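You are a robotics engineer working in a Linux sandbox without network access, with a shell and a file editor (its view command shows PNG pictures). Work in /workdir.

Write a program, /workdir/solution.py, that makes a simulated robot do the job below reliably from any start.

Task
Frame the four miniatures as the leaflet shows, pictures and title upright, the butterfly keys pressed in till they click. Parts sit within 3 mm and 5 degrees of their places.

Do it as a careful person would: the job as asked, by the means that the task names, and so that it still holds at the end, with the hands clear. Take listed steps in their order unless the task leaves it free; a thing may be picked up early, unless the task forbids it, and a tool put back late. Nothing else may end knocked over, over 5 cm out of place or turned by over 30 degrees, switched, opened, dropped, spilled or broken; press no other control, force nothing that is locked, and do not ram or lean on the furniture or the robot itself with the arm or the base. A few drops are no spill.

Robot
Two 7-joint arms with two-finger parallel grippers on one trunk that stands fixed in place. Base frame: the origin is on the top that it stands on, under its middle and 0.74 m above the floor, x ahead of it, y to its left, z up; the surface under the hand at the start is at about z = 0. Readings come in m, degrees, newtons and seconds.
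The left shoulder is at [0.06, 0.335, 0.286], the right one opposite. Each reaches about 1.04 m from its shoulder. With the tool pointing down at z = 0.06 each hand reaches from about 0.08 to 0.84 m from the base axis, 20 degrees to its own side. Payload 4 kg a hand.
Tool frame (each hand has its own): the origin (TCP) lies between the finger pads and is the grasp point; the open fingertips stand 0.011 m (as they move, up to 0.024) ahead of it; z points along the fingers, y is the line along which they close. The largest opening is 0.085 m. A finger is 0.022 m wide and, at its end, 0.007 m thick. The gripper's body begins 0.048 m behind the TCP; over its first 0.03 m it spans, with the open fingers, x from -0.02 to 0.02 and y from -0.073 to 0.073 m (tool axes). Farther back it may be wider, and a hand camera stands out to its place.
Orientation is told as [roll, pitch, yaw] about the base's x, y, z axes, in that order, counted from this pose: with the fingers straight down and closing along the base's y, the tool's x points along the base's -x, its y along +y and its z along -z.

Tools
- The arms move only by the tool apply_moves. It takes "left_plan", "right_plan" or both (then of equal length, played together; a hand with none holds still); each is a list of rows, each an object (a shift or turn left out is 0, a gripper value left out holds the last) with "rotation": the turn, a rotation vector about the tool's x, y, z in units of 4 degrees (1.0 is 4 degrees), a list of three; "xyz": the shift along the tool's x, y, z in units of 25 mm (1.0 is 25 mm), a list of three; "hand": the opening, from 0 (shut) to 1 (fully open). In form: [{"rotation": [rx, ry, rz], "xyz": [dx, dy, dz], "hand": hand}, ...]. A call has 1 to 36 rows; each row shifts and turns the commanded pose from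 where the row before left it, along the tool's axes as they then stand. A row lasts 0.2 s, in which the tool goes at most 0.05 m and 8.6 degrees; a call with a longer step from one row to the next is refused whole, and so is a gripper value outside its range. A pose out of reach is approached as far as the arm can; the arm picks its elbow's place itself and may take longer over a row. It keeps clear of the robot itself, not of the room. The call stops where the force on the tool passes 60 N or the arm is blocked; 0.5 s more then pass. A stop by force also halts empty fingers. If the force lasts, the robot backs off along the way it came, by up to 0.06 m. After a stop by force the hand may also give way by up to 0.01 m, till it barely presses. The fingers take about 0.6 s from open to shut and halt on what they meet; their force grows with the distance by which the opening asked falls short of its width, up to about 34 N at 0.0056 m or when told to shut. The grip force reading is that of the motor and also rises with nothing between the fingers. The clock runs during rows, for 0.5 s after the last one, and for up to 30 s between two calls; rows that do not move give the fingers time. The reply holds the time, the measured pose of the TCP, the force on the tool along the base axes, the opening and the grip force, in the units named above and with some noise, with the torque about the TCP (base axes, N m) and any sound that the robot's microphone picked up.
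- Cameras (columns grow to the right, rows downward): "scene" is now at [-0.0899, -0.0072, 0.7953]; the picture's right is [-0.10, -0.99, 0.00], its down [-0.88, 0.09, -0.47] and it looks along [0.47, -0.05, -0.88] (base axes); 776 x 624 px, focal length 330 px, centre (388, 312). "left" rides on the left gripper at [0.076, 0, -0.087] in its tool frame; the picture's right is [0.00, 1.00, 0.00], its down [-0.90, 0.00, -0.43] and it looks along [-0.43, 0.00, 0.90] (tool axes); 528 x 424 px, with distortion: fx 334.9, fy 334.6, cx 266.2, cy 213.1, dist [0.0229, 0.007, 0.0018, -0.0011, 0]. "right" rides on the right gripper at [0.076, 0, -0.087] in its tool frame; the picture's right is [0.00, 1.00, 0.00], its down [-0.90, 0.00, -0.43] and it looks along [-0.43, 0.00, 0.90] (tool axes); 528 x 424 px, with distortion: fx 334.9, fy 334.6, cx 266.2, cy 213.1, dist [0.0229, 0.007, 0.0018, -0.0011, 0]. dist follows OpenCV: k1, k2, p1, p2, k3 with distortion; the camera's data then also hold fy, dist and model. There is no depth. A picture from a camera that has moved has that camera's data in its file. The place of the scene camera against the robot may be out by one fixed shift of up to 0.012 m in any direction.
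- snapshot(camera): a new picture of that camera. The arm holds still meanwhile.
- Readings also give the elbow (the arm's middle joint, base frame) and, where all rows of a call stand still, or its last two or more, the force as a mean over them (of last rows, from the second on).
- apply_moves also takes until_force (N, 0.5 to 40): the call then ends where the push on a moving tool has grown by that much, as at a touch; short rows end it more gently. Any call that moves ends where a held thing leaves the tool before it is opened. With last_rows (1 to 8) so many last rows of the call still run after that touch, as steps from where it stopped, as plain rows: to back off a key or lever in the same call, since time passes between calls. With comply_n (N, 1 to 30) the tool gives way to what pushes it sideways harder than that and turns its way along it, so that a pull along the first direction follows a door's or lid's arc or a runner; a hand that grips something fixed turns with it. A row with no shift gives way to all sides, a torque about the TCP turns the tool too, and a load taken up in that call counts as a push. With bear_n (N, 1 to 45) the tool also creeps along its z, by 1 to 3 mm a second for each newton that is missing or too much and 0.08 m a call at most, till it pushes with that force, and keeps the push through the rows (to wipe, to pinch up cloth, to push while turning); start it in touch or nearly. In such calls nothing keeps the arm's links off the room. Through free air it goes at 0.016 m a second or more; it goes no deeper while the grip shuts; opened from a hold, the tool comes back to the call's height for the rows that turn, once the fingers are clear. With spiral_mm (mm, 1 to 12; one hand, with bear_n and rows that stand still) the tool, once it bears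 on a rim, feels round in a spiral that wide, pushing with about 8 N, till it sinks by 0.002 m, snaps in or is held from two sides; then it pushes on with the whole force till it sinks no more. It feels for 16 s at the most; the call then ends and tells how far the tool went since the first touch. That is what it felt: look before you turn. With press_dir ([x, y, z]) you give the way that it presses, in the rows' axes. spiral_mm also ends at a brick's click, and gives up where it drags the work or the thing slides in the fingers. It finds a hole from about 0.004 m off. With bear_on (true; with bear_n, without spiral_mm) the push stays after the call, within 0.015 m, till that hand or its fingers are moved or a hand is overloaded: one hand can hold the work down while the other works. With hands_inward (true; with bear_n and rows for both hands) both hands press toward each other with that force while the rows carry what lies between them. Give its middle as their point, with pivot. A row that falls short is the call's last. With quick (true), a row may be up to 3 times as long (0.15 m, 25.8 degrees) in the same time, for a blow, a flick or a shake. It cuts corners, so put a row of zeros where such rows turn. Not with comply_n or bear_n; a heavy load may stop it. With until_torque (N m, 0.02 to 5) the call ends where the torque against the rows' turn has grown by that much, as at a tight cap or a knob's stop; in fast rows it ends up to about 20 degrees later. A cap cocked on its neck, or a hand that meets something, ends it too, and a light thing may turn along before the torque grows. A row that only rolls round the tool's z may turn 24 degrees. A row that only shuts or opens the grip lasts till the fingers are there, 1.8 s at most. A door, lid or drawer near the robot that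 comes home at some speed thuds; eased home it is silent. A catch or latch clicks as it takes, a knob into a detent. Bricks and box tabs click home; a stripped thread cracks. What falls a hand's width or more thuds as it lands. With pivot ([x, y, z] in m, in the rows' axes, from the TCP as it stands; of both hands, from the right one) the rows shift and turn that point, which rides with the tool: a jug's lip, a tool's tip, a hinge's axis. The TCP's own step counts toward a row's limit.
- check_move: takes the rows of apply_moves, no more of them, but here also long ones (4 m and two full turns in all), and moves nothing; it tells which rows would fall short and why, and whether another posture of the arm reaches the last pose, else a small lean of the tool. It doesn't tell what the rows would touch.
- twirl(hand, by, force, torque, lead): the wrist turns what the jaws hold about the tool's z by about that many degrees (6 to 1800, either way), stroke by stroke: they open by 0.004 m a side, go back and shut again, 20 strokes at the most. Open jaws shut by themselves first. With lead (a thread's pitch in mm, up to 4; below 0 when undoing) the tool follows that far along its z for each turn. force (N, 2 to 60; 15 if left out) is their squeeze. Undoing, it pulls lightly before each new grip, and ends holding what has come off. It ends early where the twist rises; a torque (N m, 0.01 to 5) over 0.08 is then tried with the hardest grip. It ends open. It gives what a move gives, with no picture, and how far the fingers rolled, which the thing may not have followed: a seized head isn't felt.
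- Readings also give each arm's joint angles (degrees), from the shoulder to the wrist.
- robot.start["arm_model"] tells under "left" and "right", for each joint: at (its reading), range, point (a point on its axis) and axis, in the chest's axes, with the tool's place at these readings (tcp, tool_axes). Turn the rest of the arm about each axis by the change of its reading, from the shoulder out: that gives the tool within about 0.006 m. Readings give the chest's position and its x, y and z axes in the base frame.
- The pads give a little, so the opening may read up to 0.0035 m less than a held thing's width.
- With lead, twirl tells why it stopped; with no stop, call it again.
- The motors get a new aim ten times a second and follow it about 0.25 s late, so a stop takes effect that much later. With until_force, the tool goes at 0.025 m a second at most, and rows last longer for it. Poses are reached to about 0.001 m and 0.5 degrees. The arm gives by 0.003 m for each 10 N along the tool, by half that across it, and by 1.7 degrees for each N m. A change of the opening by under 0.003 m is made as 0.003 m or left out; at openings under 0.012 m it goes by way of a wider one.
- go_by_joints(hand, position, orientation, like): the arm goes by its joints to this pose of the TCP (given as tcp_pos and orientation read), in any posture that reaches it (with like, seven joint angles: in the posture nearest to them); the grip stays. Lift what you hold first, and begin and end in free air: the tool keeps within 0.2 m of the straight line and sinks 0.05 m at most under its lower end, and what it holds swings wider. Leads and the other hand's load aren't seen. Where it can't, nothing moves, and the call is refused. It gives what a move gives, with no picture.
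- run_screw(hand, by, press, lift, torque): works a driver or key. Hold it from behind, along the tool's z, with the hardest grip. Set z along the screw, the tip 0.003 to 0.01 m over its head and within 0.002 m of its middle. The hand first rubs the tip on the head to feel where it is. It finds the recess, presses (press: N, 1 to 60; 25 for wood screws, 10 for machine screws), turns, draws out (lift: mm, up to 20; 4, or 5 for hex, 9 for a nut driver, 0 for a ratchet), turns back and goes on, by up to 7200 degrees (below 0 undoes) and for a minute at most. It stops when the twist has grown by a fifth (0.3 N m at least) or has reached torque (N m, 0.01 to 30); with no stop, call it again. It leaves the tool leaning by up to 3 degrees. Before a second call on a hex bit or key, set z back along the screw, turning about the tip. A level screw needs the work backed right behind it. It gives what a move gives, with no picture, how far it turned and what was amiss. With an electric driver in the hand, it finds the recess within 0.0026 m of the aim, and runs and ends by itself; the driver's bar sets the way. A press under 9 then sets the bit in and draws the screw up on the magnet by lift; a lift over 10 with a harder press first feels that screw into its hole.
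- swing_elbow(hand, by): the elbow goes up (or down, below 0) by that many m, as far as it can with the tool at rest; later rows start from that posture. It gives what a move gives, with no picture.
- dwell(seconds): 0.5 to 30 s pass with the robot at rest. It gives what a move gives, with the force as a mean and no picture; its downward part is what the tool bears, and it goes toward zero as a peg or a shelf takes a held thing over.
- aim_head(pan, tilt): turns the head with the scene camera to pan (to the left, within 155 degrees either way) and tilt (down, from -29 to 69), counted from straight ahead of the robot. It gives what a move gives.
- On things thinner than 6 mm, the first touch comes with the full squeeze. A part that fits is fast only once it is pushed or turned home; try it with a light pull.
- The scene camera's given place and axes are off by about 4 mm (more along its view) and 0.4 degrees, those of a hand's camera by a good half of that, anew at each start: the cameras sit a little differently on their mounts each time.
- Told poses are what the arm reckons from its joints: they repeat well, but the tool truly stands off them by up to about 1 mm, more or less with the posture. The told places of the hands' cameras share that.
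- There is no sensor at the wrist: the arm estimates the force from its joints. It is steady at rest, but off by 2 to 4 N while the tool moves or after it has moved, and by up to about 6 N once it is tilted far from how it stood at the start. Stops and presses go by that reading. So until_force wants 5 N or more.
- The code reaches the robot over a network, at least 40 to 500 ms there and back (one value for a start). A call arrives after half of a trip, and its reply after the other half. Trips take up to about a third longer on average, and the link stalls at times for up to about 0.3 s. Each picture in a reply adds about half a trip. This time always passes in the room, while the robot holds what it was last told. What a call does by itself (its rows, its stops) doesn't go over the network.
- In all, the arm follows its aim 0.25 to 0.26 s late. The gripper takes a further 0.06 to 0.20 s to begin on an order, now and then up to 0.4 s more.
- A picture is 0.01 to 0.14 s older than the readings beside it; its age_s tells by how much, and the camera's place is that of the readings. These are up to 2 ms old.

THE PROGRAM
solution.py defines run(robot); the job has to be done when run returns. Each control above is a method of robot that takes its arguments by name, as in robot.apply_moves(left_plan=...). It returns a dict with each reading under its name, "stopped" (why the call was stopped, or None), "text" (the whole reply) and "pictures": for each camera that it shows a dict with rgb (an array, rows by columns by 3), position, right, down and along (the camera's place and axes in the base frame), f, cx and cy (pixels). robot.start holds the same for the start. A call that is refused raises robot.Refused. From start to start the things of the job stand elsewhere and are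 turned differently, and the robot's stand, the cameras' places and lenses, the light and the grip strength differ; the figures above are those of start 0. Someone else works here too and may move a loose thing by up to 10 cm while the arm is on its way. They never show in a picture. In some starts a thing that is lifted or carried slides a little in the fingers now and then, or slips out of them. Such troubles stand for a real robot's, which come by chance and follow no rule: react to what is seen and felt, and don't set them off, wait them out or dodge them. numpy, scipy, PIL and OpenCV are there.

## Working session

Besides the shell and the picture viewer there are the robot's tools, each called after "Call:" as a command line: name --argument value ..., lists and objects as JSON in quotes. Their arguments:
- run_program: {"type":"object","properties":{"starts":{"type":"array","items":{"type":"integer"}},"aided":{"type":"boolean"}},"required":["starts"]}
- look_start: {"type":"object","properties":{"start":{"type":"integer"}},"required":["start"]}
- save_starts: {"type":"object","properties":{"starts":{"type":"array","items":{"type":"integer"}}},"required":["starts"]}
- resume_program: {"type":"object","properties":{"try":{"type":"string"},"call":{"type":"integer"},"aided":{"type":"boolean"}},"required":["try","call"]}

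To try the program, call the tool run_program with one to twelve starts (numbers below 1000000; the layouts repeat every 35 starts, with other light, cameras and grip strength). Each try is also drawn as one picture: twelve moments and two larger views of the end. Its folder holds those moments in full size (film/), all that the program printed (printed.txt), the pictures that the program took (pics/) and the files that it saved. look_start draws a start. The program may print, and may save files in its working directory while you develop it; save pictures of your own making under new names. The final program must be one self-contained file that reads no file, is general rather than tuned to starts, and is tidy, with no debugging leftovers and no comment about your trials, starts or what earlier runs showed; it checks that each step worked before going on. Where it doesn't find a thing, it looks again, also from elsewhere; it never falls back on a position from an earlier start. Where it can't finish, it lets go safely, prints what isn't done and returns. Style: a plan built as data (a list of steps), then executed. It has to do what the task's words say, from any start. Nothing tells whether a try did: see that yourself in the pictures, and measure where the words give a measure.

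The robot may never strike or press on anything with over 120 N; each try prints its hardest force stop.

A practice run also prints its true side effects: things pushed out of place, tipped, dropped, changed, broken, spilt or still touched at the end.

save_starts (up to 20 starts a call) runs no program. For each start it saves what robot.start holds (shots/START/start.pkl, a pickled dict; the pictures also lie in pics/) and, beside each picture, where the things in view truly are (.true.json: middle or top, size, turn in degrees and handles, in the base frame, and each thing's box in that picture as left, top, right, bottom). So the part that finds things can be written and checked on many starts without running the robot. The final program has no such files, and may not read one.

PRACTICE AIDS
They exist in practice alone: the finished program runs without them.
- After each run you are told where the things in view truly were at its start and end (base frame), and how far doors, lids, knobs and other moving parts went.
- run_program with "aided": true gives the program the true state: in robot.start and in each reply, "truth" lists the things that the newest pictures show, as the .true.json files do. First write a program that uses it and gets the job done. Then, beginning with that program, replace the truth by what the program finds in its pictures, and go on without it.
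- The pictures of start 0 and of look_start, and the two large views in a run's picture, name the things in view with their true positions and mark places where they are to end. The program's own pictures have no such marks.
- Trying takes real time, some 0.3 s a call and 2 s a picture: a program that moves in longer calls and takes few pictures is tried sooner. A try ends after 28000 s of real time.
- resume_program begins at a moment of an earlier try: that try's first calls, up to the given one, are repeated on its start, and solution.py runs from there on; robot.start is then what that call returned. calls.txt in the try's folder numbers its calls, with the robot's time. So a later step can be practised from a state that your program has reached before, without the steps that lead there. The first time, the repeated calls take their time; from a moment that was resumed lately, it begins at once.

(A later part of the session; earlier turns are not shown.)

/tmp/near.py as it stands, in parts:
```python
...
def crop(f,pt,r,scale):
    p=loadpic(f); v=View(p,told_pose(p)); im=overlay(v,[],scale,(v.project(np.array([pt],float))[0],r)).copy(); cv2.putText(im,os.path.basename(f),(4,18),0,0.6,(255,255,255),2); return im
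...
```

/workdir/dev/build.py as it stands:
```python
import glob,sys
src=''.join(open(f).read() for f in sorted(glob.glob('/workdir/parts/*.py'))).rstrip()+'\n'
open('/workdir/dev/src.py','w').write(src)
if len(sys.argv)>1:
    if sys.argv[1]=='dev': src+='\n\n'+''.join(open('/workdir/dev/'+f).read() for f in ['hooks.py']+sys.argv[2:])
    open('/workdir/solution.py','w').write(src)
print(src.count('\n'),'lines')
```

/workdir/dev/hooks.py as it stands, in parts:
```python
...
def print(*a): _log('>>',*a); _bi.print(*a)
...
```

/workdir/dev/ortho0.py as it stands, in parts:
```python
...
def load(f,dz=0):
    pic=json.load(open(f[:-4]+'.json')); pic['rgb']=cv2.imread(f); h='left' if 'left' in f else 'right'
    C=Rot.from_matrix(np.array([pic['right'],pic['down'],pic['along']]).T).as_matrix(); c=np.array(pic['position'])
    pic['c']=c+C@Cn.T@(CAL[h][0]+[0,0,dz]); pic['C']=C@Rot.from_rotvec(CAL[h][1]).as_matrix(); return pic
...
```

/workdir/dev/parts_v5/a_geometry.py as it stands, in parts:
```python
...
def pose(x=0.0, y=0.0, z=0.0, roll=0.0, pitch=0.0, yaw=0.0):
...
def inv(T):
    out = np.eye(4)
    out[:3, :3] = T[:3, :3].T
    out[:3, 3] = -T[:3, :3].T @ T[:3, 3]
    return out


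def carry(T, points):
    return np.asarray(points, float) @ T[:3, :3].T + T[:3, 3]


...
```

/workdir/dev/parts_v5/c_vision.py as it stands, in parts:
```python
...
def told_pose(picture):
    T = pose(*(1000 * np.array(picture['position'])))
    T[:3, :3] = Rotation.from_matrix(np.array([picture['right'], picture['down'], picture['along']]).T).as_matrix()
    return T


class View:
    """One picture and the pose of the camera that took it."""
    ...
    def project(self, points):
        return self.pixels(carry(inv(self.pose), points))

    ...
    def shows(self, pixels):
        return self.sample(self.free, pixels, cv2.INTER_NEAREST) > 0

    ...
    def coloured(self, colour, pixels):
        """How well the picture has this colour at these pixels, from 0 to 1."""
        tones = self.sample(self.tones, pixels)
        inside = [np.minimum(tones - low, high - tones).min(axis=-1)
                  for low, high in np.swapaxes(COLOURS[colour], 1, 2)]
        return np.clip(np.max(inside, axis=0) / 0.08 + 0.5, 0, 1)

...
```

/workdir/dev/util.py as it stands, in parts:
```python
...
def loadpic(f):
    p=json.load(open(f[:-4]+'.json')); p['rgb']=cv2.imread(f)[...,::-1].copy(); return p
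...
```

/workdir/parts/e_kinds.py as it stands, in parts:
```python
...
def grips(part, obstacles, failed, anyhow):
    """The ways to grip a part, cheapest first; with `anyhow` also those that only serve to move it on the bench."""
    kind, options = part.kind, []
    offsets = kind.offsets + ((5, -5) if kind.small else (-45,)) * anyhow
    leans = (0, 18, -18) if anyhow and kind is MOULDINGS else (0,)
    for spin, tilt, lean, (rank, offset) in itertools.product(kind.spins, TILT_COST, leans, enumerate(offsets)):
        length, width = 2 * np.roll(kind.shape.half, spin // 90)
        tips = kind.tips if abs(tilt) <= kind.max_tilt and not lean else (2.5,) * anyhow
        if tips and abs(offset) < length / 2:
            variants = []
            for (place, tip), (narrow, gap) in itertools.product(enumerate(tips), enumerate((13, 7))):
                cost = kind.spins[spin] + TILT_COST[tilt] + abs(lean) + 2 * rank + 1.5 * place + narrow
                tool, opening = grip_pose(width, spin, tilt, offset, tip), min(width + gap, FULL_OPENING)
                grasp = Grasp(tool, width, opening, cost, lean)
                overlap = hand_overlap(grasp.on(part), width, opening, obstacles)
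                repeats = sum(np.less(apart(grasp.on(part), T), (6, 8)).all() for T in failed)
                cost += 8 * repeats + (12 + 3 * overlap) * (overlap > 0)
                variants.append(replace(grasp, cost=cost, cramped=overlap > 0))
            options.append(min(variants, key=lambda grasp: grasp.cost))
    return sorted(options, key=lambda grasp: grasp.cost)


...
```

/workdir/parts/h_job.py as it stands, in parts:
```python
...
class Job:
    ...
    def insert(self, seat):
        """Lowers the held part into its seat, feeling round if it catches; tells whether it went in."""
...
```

```bash
cd /workdir && sed -i 's/cramped=overlap > 0))/cramped=overlap > 1))/' parts/e_kinds.py && cat runs/035_start432824/printed.txt | cut -c1-150; cat parts/g_telling.py
```

```text
fit the red miniature: the red miniature is no longer where it was
fit the blue miniature: the blue miniature slipped out of the fingers
fit the bottom left key: the butterfly key slipped out of the fingers
fit the bottom right key: no butterfly key is to be found within reach
fit the bottom right key: the fingers did not close on the butterfly key
fit the bottom right key: no butterfly key is to be found within reach
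fit the bottom right key: no butterfly key is to be found within reach
Not done: fit the bottom right key; press the bottom right key; fit the title plate; look over the frame
# ---------------------------------------------------------------- making things out

def blankness(view, T, start, end):
    """How bright a stretch of the plate's line of lettering is against the brass beside it."""
    along = np.arange(start, end, 0.4)
    line, beside = (view.brightness(T, along, across, PLATE.height).mean()
                    for across in (np.arange(-2, 2.1, 0.5), (-6, -5, 5, 6)))
    return line / (beside + 1)


def shows_peg_holes(view, T):
    """Whether a moulding on its side has two dark dots, as far apart as the pegs, on its face towards y."""
    face = view.brightness(T @ pose(y=MOULDING.height / 2, roll=90), np.arange(-85, 86), np.arange(13, 20), 0)
    darkest = cv2.blur(face, (3, 3)).min(axis=0)
    return np.maximum(darkest[:-100], darkest[100:]).min() < 0.68 * np.median(face)


def paleness(view, T, side):
    """How pale the upper (1) or lower (-1) band of a miniature is, whatever shadow falls on it."""
    pixels = view.project(carry(T, box(range(-24, 25, 2), side * np.arange(12, 25, 2), [MINIATURE.height])))
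    colours = view.sample(view.image, pixels)
    return np.average(colours.min(axis=1) / (colours.max(axis=1) + 10), weights=view.shows(pixels) + 1e-6)


def upright(view, kind, T):
    """The pose turned so that its y points to the top of the picture, the title or a moulding on its side."""
    def sky(T):
        return paleness(view, T, 1) - paleness(view, T, -1)

    def word_gap(T):
        return blankness(view, T, -7.6, -6)

    if kind.shape is MINIATURE:
        return max(quarter_turns(T), key=sky)
    if kind in TUMBLED_MOULDINGS:
        facing = T @ pose(yaw=180 * (carry(inv(T), view.pose[:3, 3])[1] < 0))
        return facing @ pose(yaw=180 * shows_peg_holes(view, facing))
    return max((T, T @ pose(yaw=180)), key=word_gap) if kind is TITLE else T


def has_pins(view, T):
    """Whether something stands out from a moulding at both places of the pins."""
    def contrast(place):
        pin, beside = (view.sample(view.tones, view.project(carry(T @ place, points)))
                       for points in (box((-1.5, 0, 1.5), (-1.5, 0, 1.5), (24, 27, 30)),
                                      box((-16, -12, 12, 16), (-2, 0, 2), [MOULDING.height])))
        return np.percentile(np.linalg.norm(pin - np.median(beside, axis=0), axis=1), 80)

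    return bool(min(contrast(place) for _, place in PINS) > 0.2)


def likely_poses(view, kind, centre, half, floor, least):
    step, turn = max(1.0, kind.shape.radius / 50), min(10, round(300 / kind.shape.radius))
    yaws = range(0, kind.period, turn)
    found = sweep(view, kind.shape, kind.colour, pose(*centre, floor), (half, half), step, yaws, 3)
    return [T for score, T in found if score > least]


def right_face(view, kind, sighting):
    """Whether a miniature or a flat plate shows its front or its bare back as this kind does, a plate its holes too."""
    if kind.shape is MINIATURE:
        return (colour_share(view, MINIATURE, 'canvas', sighting.pose) > 0.8) == kind.tumbled
    return (kind.shape is not PLATE or sighting.seen < 0.75
            or (blankness(view, sighting.pose, -26, 26) > 0.94) == kind.tumbled
            and refine([view], HOLES, sighting.pose, (0.5, 0.5, 0.05, 0.02, 0.02, 0.5), ()).support > 0.3)


def genuine(view, kind, sighting, least=None):
    """Whether a sighting has the edges, the colour, all the sides and the face of this kind of part."""
    return (sighting.support > (least or (0.68 if kind.name == KEYS.name else 0.56))
            and sighting.seen > 0.75 * kind.tumbled
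            and colour_share(view, kind.shape, kind.colour, sighting.pose) > (0.2 if kind.shape is MINIATURE else 0.35)
            and weakest_side(view, kind.shape, sighting.pose) > 0.22
            and right_face(view, kind, sighting))


def distinct(found, obstacles=()):
    """The (kind, sighting) pairs, likeliest first, without those that overlap a likelier one."""
    def likelihood(pair):
        kind, sighting = pair
        underside, ground = ground_under(kind.shape, sighting.pose, obstacles, 2)
        level_and_free = lean_of(sighting.pose) < 0.5 and (underside > ground - 4).all()
        return (sighting.support + 0.1 * level_and_free - 0.04 * kind.tumbled
                - 0.08 * (kind.shape in (KEY_ON_END, PLATE_ON_SIDE)))

    kept = []
    for kind, sighting in sorted(found, key=likelihood, reverse=True):
        face = carry(sighting.pose, kind.shape.face[::5])
        if all((better.shape.depth(carry(inv(seen.pose), face)) > -2).mean() < 0.15 for better, seen in kept):
            kept.append((kind, sighting))
    return kept


def ground_under(prism, T, obstacles, margin=0.0):
    """The heights of points on a prism's underside, and of the obstacles that reach `margin` beneath them."""
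    points = carry(T, np.vstack([prism.feet[::2], prism.face[::12] * (1, 1, 0)]))
    ground = np.zeros(len(points))
    for obstacle, P in obstacles:
        if math.dist(P[:2, 3], T[:2, 3]) < prism.radius + obstacle.radius:
            over = obstacle.depth(carry(inv(P), points)) > margin
            ground[over] = np.maximum(ground[over], P[2, 3] + obstacle.height)
    return points[:, 2], ground


def lying(view, prism, guess):
    """The fit of a part that lies on the bench.  One with mitred ends is also sought along its length."""
    fit = refine([view], prism, guess)
    reach = {MOULDING: 20, MOULDING_ON_LONG_SIDE: 40}.get(prism)
    if not reach or fit.support < 0.5:
        return fit
    return max((refine([view], prism, fit.pose @ pose(x), rings=()) for x in range(-reach, reach + 1, 4)),
               key=lambda sighting: sighting.support)


def resting(views, prism, guess, obstacles):
    """The fit of a part that lies on some of the obstacles, or None."""
    fit = refine(views, prism, refine(views[:1], prism, guess, ASKEW).pose, ASKEW)
    underside, ground = ground_under(prism, fit.pose, obstacles)
    if fit.seen < 0.8 or not ground.any() or abs((underside - ground).min()) > 11 or underside.min() < -4:
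        return None
    if np.ptp(ground) == 0 and ground[0] > BOARD.height + 5:
        return refine(views, prism, pose(*fit.pose[:2, 3], ground[0], yaw=yaw_of(fit.pose)), rings=(3,))
    return fit


def spot(views, kinds, centre, half, frame, supports=(), guesses=(), seated=()):
    """The parts of these kinds, as (kind, sighting), that lie round `centre` beside the frame or on a support.

    `seated` gives the corners of such parts that sit in the frame and do not count."""
    found = []
    for kind, floor in itertools.product(kinds, (0, 12, 26, 37) if supports else (0,)):
        for T in [*guesses, *likely_poses(views[0], kind, centre, half, floor, 0.45)]:
            if floor == 0 and not ground_under(kind.shape, T, frame, 6)[1].any():
                found.append((kind, lying(views[0], kind.shape, T), None))
            if ground_under(kind.shape, T, supports, -3)[1].max() > max(0, floor - 5):
                found.append((kind, resting(views, kind.shape, T, supports), 0.78 if kind.tumbled else None))
    found = [(kind, fit) for kind, fit, least in found if fit and genuine(views[0], kind, fit, least)
             and all(views[0].overlap(carry(fit.pose, kind.shape.face), corners) < 0.45 for corners in seated)]
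    shapes = [kind.shape for kind in kinds] + [prism for prism, _ in frame]
    return distinct(found, [(prism, P) for prism, P in supports if prism not in shapes])


def solve_camera(views, tools, rough):
    """A hand camera's true pose on its tool and the board's pose, from pictures of the pegs."""
    centres, pixels = np.array([carry(T, (0, 0, 5)) for T in PEGS]), []
    for view in views:
        [(_, back)] = sweep(view, BOARD, 'black', raised(rough, -BOARD.height), (40, 40), 2, range(-4, 5, 2))
        pegs = refine([view], Group((PEG, T) for T in PEGS), raised(back, BOARD.height),
                      (6, 6, 8, 1, 1, 3), (4, 8), (0, -6, 6))
        if pegs.support < 0.6:
            raise Trouble('the pegs are not to be seen')
        pixels.append(view.project(carry(pegs.pose, centres)))

    def misses(x):
        points = carry(rough @ pose(x[6], x[7], yaw=x[8]), centres)
        errors = [(view.pixels(carry(inv(view.pose @ pose(*x[:6])), points)) - at)[view.shows(at)].ravel()
                  for view, at in zip(views, pixels)]
        return np.concatenate([np.concatenate(errors) / 0.25, x / (4, 4, 5, 0.4, 0.4, 0.4, 30, 30, 5)])

    x = least_squares(misses, np.zeros(9)).x
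    return inv(tools[0]) @ views[0].pose @ pose(*x[:6]), rough @ pose(x[6], x[7], yaw=x[8])


def held_pose(view, kind, expected, tool):
    """A held part's pose.  The jaws fix it across; between them it may have slid down or swung."""
    jaws = pose(yaw=90 * round(yaw_of(inv(expected) @ tool @ DOWN) / 90))
    shape, guess = Group([(IN_HAND[kind.shape], inv(jaws))]), expected @ jaws
    across, twist = (0.1, 0.03) if kind is KEYS else (2, 1.0)
    starts = [(pose(x), (2, 0.1, 0.1)) for x in (0, -2, 2, -4, 4)]
    starts += [(pose(z=z), (0.03, 2, 0.03)) for z in (0, -2, -3.5, -5)]
    if kind is not KEYS:
        starts += [(pose(x, 0, z, pitch=pitch), (6, 5, 10))
                   for x in (0, -4, 4) for z in (0, -4) for pitch in (0, -5, 5)]

    def likelihood(sighting):
        slip = inv(guess) @ sighting.pose
        along, _, down = abs(slip[:3, 3])
        return sighting.support - 0.04 * max(0, along - 1) - 0.015 * down - 0.03 * lean_of(slip)

    best = max((refine([view], shape, guess @ start, (along, across, down, 0.1, swing, twist), (1.5,))
                for start, (along, down, swing) in starts), key=likelihood)
    return replace(best, pose=best.pose @ inv(jaws))
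```

```bash
cd /workdir && ls runs/035_start432824/pics/*.png | wc -l; python3 - <<'E'
import json,glob,os,numpy as np
from PIL import Image, ImageDraw
fs=sorted(glob.glob('runs/035_start432824/pics/*.png'))
print([os.path.basename(f)[:-4] for f in fs][55:110])
E
grep -n "LEAFLET" parts/b_shapes.py parts/d_arms.py; grep -n "^def sweep" -A32 parts/c_vision.py; grep -n "^def colour_share" -A10 parts/c_vision.py; grep -n "pale wood" -B12 -A14 parts/c_vision.py | head -80
```

```text
260
['244_left', '254_right', '256_right', '262_right', '268_right', '276_right', '278_right', '285_right', '287_right', '290_right', '296_left', '298_left', '305_left', '311_left', '318_scene', '320_right', '324_left', '327_left', '329_left', '331_left', '333_left', '336_left', '338_left', '340_left', '342_left', '345_left', '347_left', '349_left', '351_left', '353_left', '355_left', '357_left', '359_left', '362_left', '364_left', '366_left', '368_left', '370_left', '372_left', '374_left', '376_left', '382_right', '384_right', '386_right', '388_right', '390_right', '392_right', '394_right', '396_right', '400_right', '402_right', '404_right', '406_right', '408_right', '410_right']
parts/b_shapes.py:97:LEAFLET_FOOT = Prism(rectangle(420, 24), 0, 8.0)
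parts/b_shapes.py:98:LEAFLET = np.array([(x, -12 + 142 * up, 265 * up) for x in np.linspace(-210, 210, 22) for up in np.linspace(0, 1, 16)])
192:def sweep(view, prism, colour, middle, half, step, yaws, count=1):
193-    """The likeliest poses, with scores, of a prism that lies within `half` of the pose `middle`, turned by `yaws`."""
194-    pad = math.ceil((prism.radius + 15) / step)
195-    xs, ys = (step * np.arange(-reach - pad, reach + pad + 1) for reach in np.round(np.divide(half, step)))
196-    pixels = view.project(carry(middle, np.dstack([*np.meshgrid(xs, ys), np.full((len(ys), len(xs)), prism.height)])))
197-    shown = view.shows(pixels)
198-    image = np.log(view.sample(cv2.GaussianBlur(view.image, (0, 0), 0.8), pixels) + 20)
199-    gx, gy = (cv2.Sobel(image, cv2.CV_32F, i, 1 - i) / 8 for i in (1, 0))
200-    scale = shown / ((gx * gx + gy * gy).sum(axis=2) + 0.06 ** 2)
201-    tint = view.coloured(colour, pixels) * shown
202-    features = np.dstack([(gx * gx - gy * gy).sum(axis=2) * scale, 2 * (gx * gy).sum(axis=2) * scale,
203-                          0.7 * tint, -0.5 * tint]).astype(np.float32)
204-    scores = np.array([cv2.matchTemplate(features, stencil(prism, yaw, step, 2 * pad + 1), cv2.TM_CCORR)
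205-                       for yaw in yaws])
206-    scores *= cv2.dilate(tint, np.ones((9, 9)))[pad:-pad, pad:-pad] > 0.5
207-    found = []
208-    for _ in range(count):
209-        k, j, i = np.unravel_index(scores.argmax(), scores.shape)
210-        T = pose(xs[i + pad], ys[j + pad], yaw=yaws[k])
211-        found.append((float(scores[k, j, i]), middle @ T))
212-        taken = np.zeros(scores.shape[1:], np.uint8)
213-        hull = cv2.convexHull(((carry(T, prism.corners)[:, :2] - (xs[pad], ys[pad])) / step).round().astype(np.int32))
214-        cv2.fillConvexPoly(taken, hull, 1)
215-        cv2.polylines(taken, [hull], True, 1, round(2 * (prism.half.min() + 4) / step))
216-        scores[:, taken > 0] = -1
217-    return found
218-
219-
159:def colour_share(view, prism, colour, T):
160-    pixels = view.project(carry(T, prism.face))
161-    shown = view.shows(pixels)
162-    return float(view.coloured(colour, pixels)[shown].mean()) if shown.any() else 0.0
163-
164-
165-def weakest_side(view, prism, T):
166-    """The support that the picture gives to the least supported visible side of a prism."""
167-    local = inv(view.pose) @ T
168-    points, normal, found, weight, strength, _ = view.trace(prism, local, 2)
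169-    misses = ((view.pixels(carry(local, points)) - found) * normal).sum(axis=1)
```

View /workdir/runs/035_start432824/film.png

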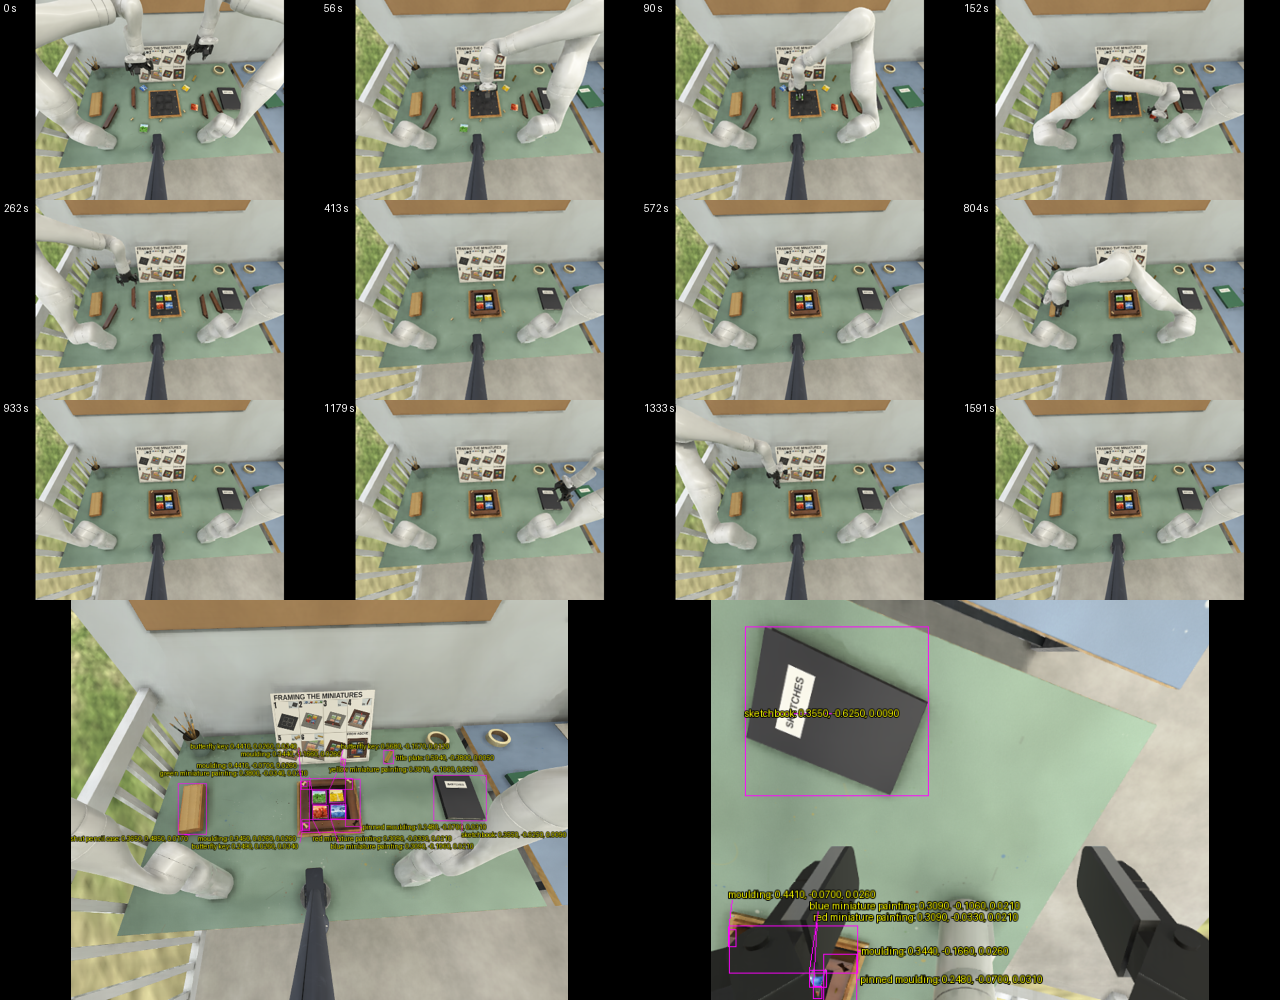

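```bash
cd /workdir && python3 - <<'E'
import json,glob,os,numpy as np
from PIL import Image, ImageDraw
fs=sorted(glob.glob('runs/035_start432824/pics/*.png'))
P=np.array([.568,-.157,.012]); out=[]
for f in fs:
    n=int(os.path.basename(f)[:3])
    if n<270: continue
    j=json.load(open(f[:-4]+'.json')); d=P-np.array(j['position']); z=d@j['along']
    if z<=0: continue
    u=j['cx']+j['f']*(d@j['right'])/z; v=j['cy']+j['f']*(d@j['down'])/z
    im=Image.open(f).convert('RGB')
    if 10<u<im.width-10 and 10<v<im.height-10:
        r=int(0.05*j['f']/z)
        c=im.crop((int(u-r),int(v-r),int(u+r),int(v+r))).resize((200,200),Image.LANCZOS); ImageDraw.Draw(c).text((2,2),os.path.basename(f)[:-4]+' %d'%(z*1000),fill='red'); out.append(c)
out=out[:18]
W=Image.new('RGB',(1200,200*((len(out)+5)//6)))
for i,c in enumerate(out): W.paste(c,(i%6*200,i//6*200))
W.save('/tmp/m.png')
E
grep -n "def coloured" -B2 -A22 parts/c_vision.py; grep -n "COLOURS" -A14 parts/c_vision.py | head -40; grep -n "^KEY" parts/b_shapes.py
```

```text
71-        return np.mean([cv2.pointPolygonTest(hull, (x, y), False) > 0 for x, y in self.project(points)])
72-
73:    def coloured(self, colour, pixels):
74-        """How well the picture has this colour at these pixels, from 0 to 1."""
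75-        tones = self.sample(self.tones, pixels)
76-        inside = [np.minimum(tones - low, high - tones).min(axis=-1)
77-                  for low, high in np.swapaxes(COLOURS[colour], 1, 2)]
78-        return np.clip(np.max(inside, axis=0) / 0.08 + 0.5, 0, 1)
79-
80-    def brightness(self, T, xs, ys, z):
81-        """The picture's brightness on a grid in the frame T; rows follow ys."""
82-        grid = box(xs, ys, [z]).reshape(len(xs), len(ys), 3).swapaxes(0, 1)
83-        return self.sample(self.image, self.project(carry(T, grid))).mean(axis=-1)
84-
85-    def trace(self, shape, T, reach):
86-        """Finds the edges of a shape with pose T in the camera's frame, up to `reach` pixels off."""
87-        points, along, weight = shape.edges(inv(T)[:3, 3])
88-        at = self.pixels(carry(T, points))
89-        tangent = self.pixels(carry(T, points + 0.1 * along)) - at
90-        tangent /= np.linalg.norm(tangent, axis=1, keepdims=True) + 1e-9
91-        normal = tangent[:, ::-1] * (1, -1)
92-        keep = self.shows(at)
93-        if not keep.any():
94-            return points[keep], normal[keep], at[keep], weight[keep], weight[keep], 0.0
95-        seen = weight[keep].sum() / weight.sum()
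77:                  for low, high in np.swapaxes(COLOURS[colour], 1, 2)]
78-        return np.clip(np.max(inside, axis=0) / 0.08 + 0.5, 0, 1)
79-
80-    def brightness(self, T, xs, ys, z):
81-        """The picture's brightness on a grid in the frame T; rows follow ys."""
82-        grid = box(xs, ys, [z]).reshape(len(xs), len(ys), 3).swapaxes(0, 1)
83-        return self.sample(self.image, self.project(carry(T, grid))).mean(axis=-1)
84-
85-    def trace(self, shape, T, reach):
86-        """Finds the edges of a shape with pose T in the camera's frame, up to `reach` pixels off."""
87-        points, along, weight = shape.edges(inv(T)[:3, 3])
88-        at = self.pixels(carry(T, points))
89-        tangent = self.pixels(carry(T, points + 0.1 * along)) - at
90-        tangent /= np.linalg.norm(tangent, axis=1, keepdims=True) + 1e-9
91-        normal = tangent[:, ::-1] * (1, -1)
87:KEY = Prism(butterfly(22, 12.3, 6.0), 13, 1.2, chamfer=0.7)
88:KEY_UPSIDE_DOWN = Prism(butterfly(20.6, 10.8, 4.7), 13, 1.2, chamfer=-0.7)
89:KEY_ON_SIDE = Prism(rectangle(22, 12.8), 12.4, 1.2, foot_weight=0, profile=((0, 11), (9.3, 12.4)))
90:KEY_ON_END = Prism(rectangle(12.6, 12.6), 22, 1.0, foot_weight=0)
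```

View /tmp/m.png

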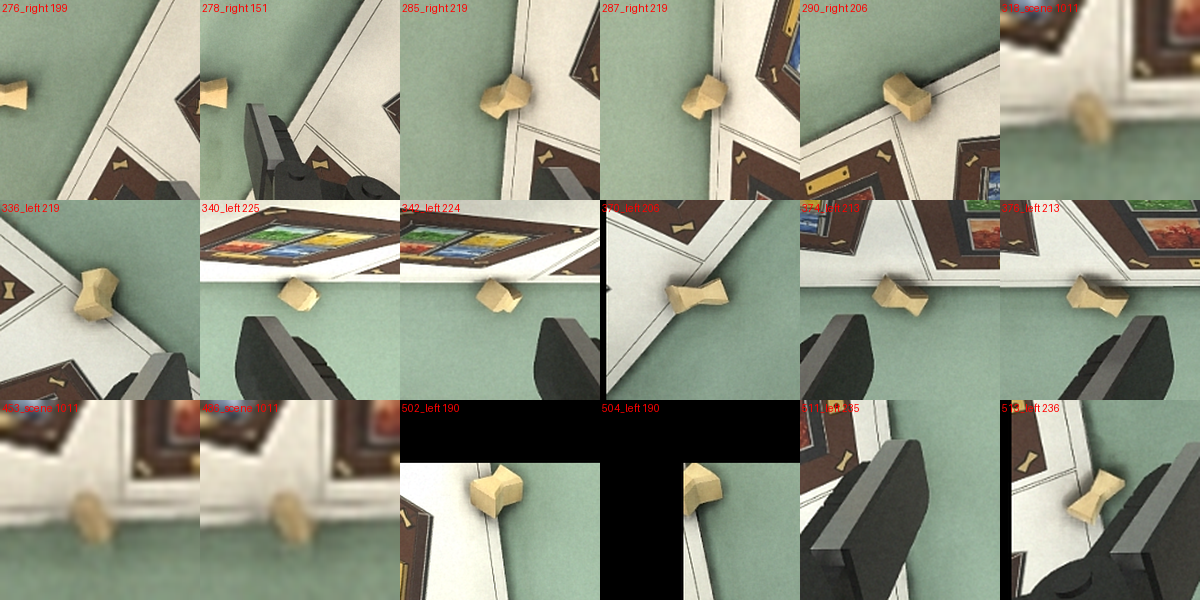

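```bash
cd /workdir && cat dev/util.py | head -50; sed -n 1,70p parts/c_vision.py; grep -n "def hand_balls" -A16 parts/d_arms.py; grep -n "class Room" -A60 parts/d_arms.py
```

```text
import sys,json,pickle,glob,os,time
sys.path.insert(0,'/workdir/dev')
import numpy as np,cv2
np.set_printoptions(precision=2,suppress=True,linewidth=200)
import src as S
from src import *
def loadpic(f):
    p=json.load(open(f[:-4]+'.json')); p['rgb']=cv2.imread(f)[...,::-1].copy(); return p
def vec(T):
    return np.r_[T[:3,3],Rotation.from_matrix(T[:3,:3]).as_euler('xyz',degrees=True)]
def truth(s):
    T={}
    for f in glob.glob(f'/workdir/shots/{s}/pics/*.true.json'):
        for t in json.load(open(f))['things']: T[(t['name'],tuple(t['centre']))]=t
    return list(T.values())
def tpose(t):
    return pose(t['centre'][0]*1000,t['centre'][1]*1000,t['foot_top_z'][0]*1000,yaw=t['yaw']+(45 if 'key' in t['name'] else 0))
def overlay(view,items,scale=2,crop=None):
    im=cv2.resize(view.image[...,::-1].astype(np.uint8),None,fx=scale,fy=scale,interpolation=cv2.INTER_CUBIC)
    m=cv2.resize(view.free,None,fx=scale,fy=scale,interpolation=cv2.INTER_NEAREST)
    cs,_=cv2.findContours(m,cv2.RETR_LIST,cv2.CHAIN_APPROX_SIMPLE); cv2.drawContours(im,cs,-1,(255,0,255),1)
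    for shape,T,col in items:
        P,_,w=shape.edges(carry(inv(T),view.pose[:3,3]))
        for p in (view.project(carry(T,P))+.5)*scale-.5: cv2.circle(im,(int(round(p[0])),int(round(p[1]))),1 if scale>1 else 0,col,-1)
    if crop is not None:
        (x,y),r=crop; x=int(x*scale);y=int(y*scale); r=int(r*scale)
        im=cv2.copyMakeBorder(im,r,r,r,r,0)[max(y,0):max(y,0)+2*r,max(x,0):max(x,0)+2*r]
    return im
def montage(ims,cols,f='/tmp/m.png'):
    h=max(i.shape[0] for i in ims); w=max(i.shape[1] for i in ims)
    W=np.zeros((h*((len(ims)+cols-1)//cols),w*cols,3),np.uint8)
    for i,im in enumerate(ims): W[h*(i//cols):h*(i//cols)+im.shape[0],w*(i%cols):w*(i%cols)+im.shape[1]]=im
    cv2.imwrite(f,W)
def mkshape(spec):
    if isinstance(spec,str): return getattr(S,spec)
    if isinstance(spec,tuple): return Round(*spec[1])
    return Group((mkshape(m),T) for m,T in spec)
class Run:
    """A try's folder: its calls, pictures (by hook call number) and fits."""
    def __init__(s,name):
        s.dir='/workdir/runs/'+name; s.log=pickle.load(open(s.dir+'/log.pkl','rb')); s.fits=pickle.load(open(s.dir+'/fits.pkl','rb'))
        snaps=[(n,kw['camera']) for n,name,kw,r in s.log if name=='snapshot']
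        files=sorted(f for f in glob.glob(s.dir+'/pics/*.png') if not os.path.basename(f).startswith('000'))
        files.sort(key=lambda f:int(os.path.basename(f).split('_')[0]))
        s.file=dict(zip([n for n,c in snaps][::-1],files[::-1]))
    def view(s,fit):
        v=View(loadpic(s.file[fit['n']]),fit['cam']); v.free=np.unpackbits(fit['free'])[:v.free.size].reshape(v.free.shape).copy(); return v
    def reading(s,n):
        return [r for m,name,kw,r in s.log if m<=n and isinstance(r,dict) and 'left_tcp_pos' in r][-1]
    def tool(s,n):
# ---------------------------------------------------------------- seeing

def told_pose(picture):
    T = pose(*(1000 * np.array(picture['position'])))
    T[:3, :3] = Rotation.from_matrix(np.array([picture['right'], picture['down'], picture['along']]).T).as_matrix()
    return T


class View:
    """One picture and the pose of the camera that took it."""

    def __init__(self, picture, camera):
        self.pose = camera
        self.focal = np.array([picture['f'], picture.get('fy', picture['f'])])
        self.centre = np.array([picture['cx'], picture['cy']])
        self.dist = picture.get('dist', (0, 0, 0, 0, 0))
        self.image = np.asarray(picture['rgb'], np.float32)
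        self.free = np.zeros(self.image.shape[:2], np.uint8)
        self.free[3:-3, 3:-3] = 1
        red, green, blue = np.moveaxis(np.log(cv2.GaussianBlur(self.image, (0, 0), 0.7) + 4), 2, 0)
        tones = np.dstack([red - green, blue - green, green])
        self.tones = tones - self.bench_tone(tones[::4, ::4].reshape(-1, 3))

    @staticmethod
    def bench_tone(tones):
        """The commonest greenish colour in the picture."""
        greenness = -tones[:, 0] - tones[:, 1]
        tones = tones[(greenness > 0.2) & (greenness < 0.62) & (tones[:, 2] > 4.0)]
        if len(tones) < 50:
            return np.array([-0.14, -0.2, 5.0], np.float32)
        counts, a, b = np.histogram2d(tones[:, 0], tones[:, 1], bins=50, range=[(-0.6, 0.4), (-0.7, 0.3)])
        i, j = np.unravel_index(cv2.GaussianBlur(counts, (0, 0), 1).argmax(), counts.shape)
        near = np.hypot(tones[:, 0] - a[i] - 0.01, tones[:, 1] - b[j] - 0.01) < 0.06
        return np.median(tones[near], axis=0)

    def pixels(self, points):
        """Where points given in the camera's frame show."""
        depth = np.maximum(points[..., 2], 1.0)
        x, y = np.clip(points[..., 0] / depth, -3, 3), np.clip(points[..., 1] / depth, -3, 3)
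        k1, k2, p1, p2, k3 = self.dist
        r2 = x * x + y * y
        gain = 1 + r2 * (k1 + r2 * (k2 + r2 * k3))
        return np.stack([x * gain + 2 * p1 * x * y + p2 * (r2 + 2 * x * x),
                         y * gain + 2 * p2 * x * y + p1 * (r2 + 2 * y * y)], axis=-1) * self.focal + self.centre

    def project(self, points):
        return self.pixels(carry(inv(self.pose), points))

    @staticmethod
    def sample(image, pixels, mode=cv2.INTER_LINEAR):
        grid = pixels.astype(np.float32)
        if grid.ndim == 2:
            return cv2.remap(image, grid[None], None, mode)[0]
        return cv2.remap(image, grid, None, mode)

    def shows(self, pixels):
        return self.sample(self.free, pixels, cv2.INTER_NEAREST) > 0

    def hide(self, points, margin=3):
        """Marks what the convex hull of these points covers as not to be used."""
        points = carry(inv(self.pose), points)
        ahead = points[abs(points[:, :2]).max(axis=1) < 3 * points[:, 2]]
        if len(ahead):
            hull = cv2.convexHull(self.pixels(ahead).round().astype(np.int32))
            cv2.fillConvexPoly(self.free, hull, 0)
            cv2.polylines(self.free, [hull], True, 0, 2 * margin)

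    def overlap(self, points, corners):
        """The share of these points that show within the outline of a solid with these corners."""
        hull = cv2.convexHull(self.project(corners).astype(np.float32))
89:def hand_balls(opening):
90-    """Balls (x, y, z, radius) in the tool's frame that cover the hand, its camera and the wrist."""
91-    tip, inner = fingertip(opening), opening / 2
92-    halves = [(0, inner + 5, tip - 10, 12), (0, inner + 9, tip - 34, 17),
93-              (0, 42 + inner / 5, -52, 23), (42, 22, -152, 30)]
94-    return np.array([(x, side * y, z, radius) for x, y, z, radius in halves for side in (1, -1)]
95-                    + [(0, 0, -65, 30), (0, 0, -105, 42), (76, 0, -98, 28), (45, 0, -120, 25)]
96-                    + [(0, 0, z, 47) for z in (-155, -205, -255, -305)])
97-
98-
99-def arm_balls(hand, elbow, T, tool_balls):
100-    """Balls round the tool, then round the forearm and the outer part of the upper arm."""
101-    wrist = T[:3, 3] - WRIST_TO_TCP * T[:3, 2]
102-    return np.vstack([moved_balls(T, tool_balls), balls_between(wrist, elbow, 50),
103-                      balls_between(elbow, (elbow + 2 * shoulder(hand)) / 3, 52)])
104-
105-
119:class Room:
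120-    """What an arm has to keep clear of while the other one waits."""
121-
122-    def __init__(self, board, leaflet):
123-        self.board, self.leaflet = board, leaflet
124-        self.robot = dict.fromkeys(HANDS, TRUNK)
125-        self.parked = {hand: self.parking(hand) for hand in HANDS}
126-
127-    @property
128-    def bench(self):
129-        return raised(self.board, -BOARD.height)
130-
131-    def mind(self, waiting):
132-        """From now on each arm keeps clear of the other one at these joint angles."""
133-        for hand, idle in zip(HANDS, HANDS[::-1]):
134-            elbow, T = arm_at(idle, waiting[idle])
135-            self.robot[hand] = np.vstack([TRUNK, arm_balls(idle, elbow, T, hand_balls(FULL_OPENING))])
136-
137-    def parking(self, hand):
138-        """The pose and joint angles in which an arm waits: high, and as far out at its own side as there is room."""
139-        roomy = hand_balls(FULL_OPENING) + (0, 0, 0, 20)
140-        for outward in range(70, -21, -10):
141-            T = pose(*shoulder(hand)[:2], yaw=outward * SIDE[hand]) @ pose(390, 0, 370, yaw=180) @ DOWN
142-            if self.clearance(hand, joints_for(hand, T, 0), roomy) > 15:
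143-                break
144-        return T, joints_for(hand, T, 0)
145-
146-    def clearance(self, hand, joints, tool_balls, shift=0.0):
147-        elbow, T = arm_at(hand, joints)
148-        T[:3, 3] += shift
149-        balls = arm_balls(hand, elbow, T, tool_balls)
150-        centres, fixed = balls[:, :3], self.robot[hand]
151-        gaps = [(np.linalg.norm(centres[:, None] - fixed[:, :3], axis=2) - fixed[:, 3]).min(axis=1)]
152-        # Towards the shoulder the upper arm bulges, and there it is low enough to meet the leaflet.
153-        bulge = np.interp(np.linalg.norm(centres - shoulder(hand), axis=1), (140, 280), (42, 0))
154-        x, y, z = carry(inv(self.leaflet), centres).T
155-        gaps.append(outside(abs(x) - 210, 0.47 * z - 0.88 * (y + 12), z - 265) - bulge)
156-        x, y, z = carry(inv(self.board), centres).T
157-        # What stands at the bench's ends and in its back corners, the wall behind it and the pinboard on that.
158-        gaps += [outside(670 - abs(x), z - 270), outside(530 - abs(x), 270 - y, z - 220),
159-                 outside(440 - y), outside(420 - y, 390 - z)]
160-        return (np.min(gaps, axis=0) - balls[:, 3]).min()
161-
162-    def posture(self, hand, poses, tool_balls):
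163-        """The cost and the joint angles at the first pose of the best way to reach all these poses."""
164-        best = (math.inf, None)
165-        for rank, swivel in enumerate(SWIVELS):
166-            cost, found = 0.5 * rank, []
167-            for T in poses:
168-                joints = joints_for(hand, T, swivel) if cost < best[0] else None
169-                gap = -1 if joints is None else self.clearance(hand, joints, tool_balls)
170-                if gap < 2:
171-                    break
172-                slack = np.minimum(joints - JOINT_LOW, JOINT_HIGH - joints) / (25, 8, 25, 12, 25, 10, 25)
173-                cost += 4 * max(0, 1 - gap / 25) + 1.5 * np.maximum(0, 1 - slack).sum()
174-                found.append(joints)
175-            if len(found) == len(poses) and cost < best[0]:
176-                best = (cost, found[0])
177-        return best
178-
179-    def off_middle(self, T):
```

```bash
cd /workdir && python3 dev/build.py && cat > /tmp/blob.py <<'E'
import sys; sys.path.insert(0,'/workdir/dev')
from util import *
from scipy import ndimage
run,lo=sys.argv[1],int(sys.argv[2]); bench=pose(345,float(sys.argv[3]),0,yaw=-90)
fs=sorted(glob.glob(f'/workdir/runs/{run}/pics/*.png'))
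for f in fs:
    n=int(os.path.basename(f)[:3])
    if n<lo or 'scene' in f: continue
    p=loadpic(f); v=View(p,told_pose(p))
    d=v.pose[:3,2]
    if d[2]>-0.3: continue
    c=v.pose[:3,3]-d*v.pose[2,3]/d[2]
    xs=np.arange(-100,101.)
    grid=np.dstack([*np.meshgrid(xs+c[0],xs+c[1]),np.full((201,201),10.)])
    px=v.project(grid); 
    for colour in sys.argv[4:]:
        m=(v.coloured(colour,px)>0.5)
        m=ndimage.binary_opening(m,np.ones((5,5)))
        lab,k=ndimage.label(m)
        out=ndimage.binary_dilation(~v.shows(px),iterations=2,border_value=1)
        for i in range(1,k+1):
            b=lab==i; a=b.sum(); q=grid[b].mean(0); l=carry(inv(bench),q)
            ext=np.linalg.norm(grid[b]-q,axis=1).max()
            if 100<a<900 and not (b&out).any() and abs(l[:2]).max()>130: print(n,colour,'area',a,'ext %.0f'%ext,q[:2].round(),'bench',l[:2].round())
E
python3 /tmp/blob.py 035_start432824 284 -70 'pale wood' | awk '{print}' | head -90; grep -n "^COLOURS" -A14 parts/*.py
```

```text
1852 lines
285 pale wood area 323 ext 13 [ 571. -155.] bench [ 85. 226.]
287 pale wood area 219 ext 18 [ 475. -174.] bench [104. 130.]
287 pale wood area 275 ext 12 [ 570. -156.] bench [ 86. 225.]
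287 pale wood area 110 ext 11 [ 476. -140.] bench [ 70. 131.]
290 pale wood area 108 ext 10 [ 665. -244.] bench [174. 320.]
290 pale wood area 459 ext 16 [ 571. -156.] bench [ 86. 226.]
296 pale wood area 182 ext 11 [196. -30.] bench [ -40. -149.]
298 pale wood area 175 ext 11 [195. -31.] bench [ -39. -150.]
324 pale wood area 459 ext 33 [180. 641.] bench [-711. -165.]
327 pale wood area 735 ext 52 [ 212. -129.] bench [  59. -133.]
327 pale wood area 349 ext 28 [211. -40.] bench [ -30. -134.]
329 pale wood area 686 ext 49 [212. -85.] bench [  15. -133.]
329 pale wood area 406 ext 38 [210.   3.] bench [ -73. -135.]
342 pale wood area 210 ext 10 [ 569. -156.] bench [ 86. 224.]
342 pale wood area 181 ext 12 [612. -39.] bench [-31. 267.]
368 pale wood area 366 ext 31 [ 317. -201.] bench [131. -28.]
374 pale wood area 252 ext 17 [ 630. -246.] bench [176. 285.]
374 pale wood area 221 ext 13 [ 569. -154.] bench [ 84. 224.]
376 pale wood area 224 ext 17 [ 630. -222.] bench [152. 285.]
412 pale wood area 233 ext 19 [ 573. -370.] bench [300. 228.]
412 pale wood area 117 ext 11 [ 574. -358.] bench [288. 229.]
414 pale wood area 462 ext 34 [ 588. -379.] bench [309. 243.]
414 pale wood area 237 ext 20 [ 582. -363.] bench [293. 237.]
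424 pale wood area 119 ext 11 [276. 436.] bench [-506.  -69.]
428 pale wood area 222 ext 17 [388. 451.] bench [-521.   43.]
439 pale wood area 238 ext 16 [ 401. -632.] bench [562.  56.]
491 pale wood area 466 ext 33 [180. 642.] bench [-712. -165.]
525 pale wood area 632 ext 45 [212. -85.] bench [  15. -133.]
525 pale wood area 373 ext 32 [211.   5.] bench [ -75. -134.]
529 pale wood area 208 ext 10 [ 570. -155.] bench [ 85. 225.]
529 pale wood area 229 ext 14 [611. -42.] bench [-28. 266.]
536 pale wood area 226 ext 17 [ 630. -245.] bench [175. 285.]
536 pale wood area 213 ext 14 [ 569. -154.] bench [ 84. 224.]
538 pale wood area 228 ext 17 [ 630. -223.] bench [153. 285.]
552 pale wood area 481 ext 15 [632.  63.] bench [-133.  287.]
554 pale wood area 531 ext 17 [633.  47.] bench [-117.  288.]
554 pale wood area 148 ext 11 [624.  86.] bench [-156.  279.]
607 pale wood area 141 ext 13 [277. 437.] bench [-507.  -68.]
611 pale wood area 136 ext 11 [382. 450.] bench [-520.   37.]
629 pale wood area 129 ext 11 [142. 480.] bench [-550. -203.]
629 pale wood area 836 ext 40 [192. 486.] bench [-556. -153.]
629 pale wood area 126 ext 8 [167. 492.] bench [-562. -178.]
629 pale wood area 136 ext 11 [207. 504.] bench [-574. -138.]
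663 pale wood area 689 ext 54 [212. -83.] bench [  13. -133.]
663 pale wood area 374 ext 34 [211.   7.] bench [ -77. -134.]
667 pale wood area 209 ext 10 [ 569. -155.] bench [ 85. 224.]
667 pale wood area 205 ext 12 [613. -39.] bench [-31. 268.]
667 pale wood area 327 ext 24 [632. -22.] bench [-48. 287.]
673 pale wood area 246 ext 17 [ 631. -246.] bench [176. 286.]
673 pale wood area 223 ext 13 [ 569. -155.] bench [ 85. 224.]
675 pale wood area 248 ext 17 [ 630. -222.] bench [152. 285.]
690 pale wood area 486 ext 15 [633.  63.] bench [-133.  288.]
692 pale wood area 533 ext 17 [633.  47.] bench [-117.  288.]
692 pale wood area 127 ext 12 [624.  86.] bench [-156.  279.]
728 pale wood area 584 ext 24 [ 420. -654.] bench [584.  75.]
744 pale wood area 128 ext 12 [277. 436.] bench [-506.  -68.]
748 pale wood area 183 ext 14 [386. 450.] bench [-520.   41.]
parts/b_shapes.py:112:COLOURS = {
parts/b_shapes.py-113-    'green': [((-9, -0.10), (-9, -0.28), ANY)],
parts/b_shapes.py-114-    'yellow': [((0.10, 0.60), (-9, -0.80), (-0.1, 9)), ((0.0, 0.25), (-9, -0.2), (0.03, 9))],
parts/b_shapes.py-115-    'red': [((0.72, 9), (-9, 0.15), ANY), ((0.55, 9), (-0.45, 0.15), (-0.4, 9))],
parts/b_shapes.py-116-    'blue': [((-9, 0.10), (0.25, 9), (-1.0, 9))],
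parts/b_shapes.py-117-    'canvas': [((0.05, 0.32), (-0.10, 0.32), (-0.45, 9))],
parts/b_shapes.py-118-    'dark wood': [((0.24, 0.85), (-0.32, 0.30), (-9, -0.12))],
parts/b_shapes.py-119-    'pale wood': [((0.15, 0.48), (-0.40, 0.02), (-0.15, 9)), ((0.2, 0.45), (-0.40, -0.12), (-0.35, 9)), GLARE],
parts/b_shapes.py-120-    'brass': [((0.17, 0.55), (-1.1, -0.30), (-0.55, 9)), GLARE],
parts/b_shapes.py-121-    'black': [((-0.1, 0.35), (-0.1, 0.5), (-9, -0.45))],
parts/b_shapes.py-122-    'paper': [((0.04, 0.35), (0.0, 0.35), (-0.05, 9))],
parts/b_shapes.py-123-}
parts/b_shapes.py-124-
parts/b_shapes.py-125-
```

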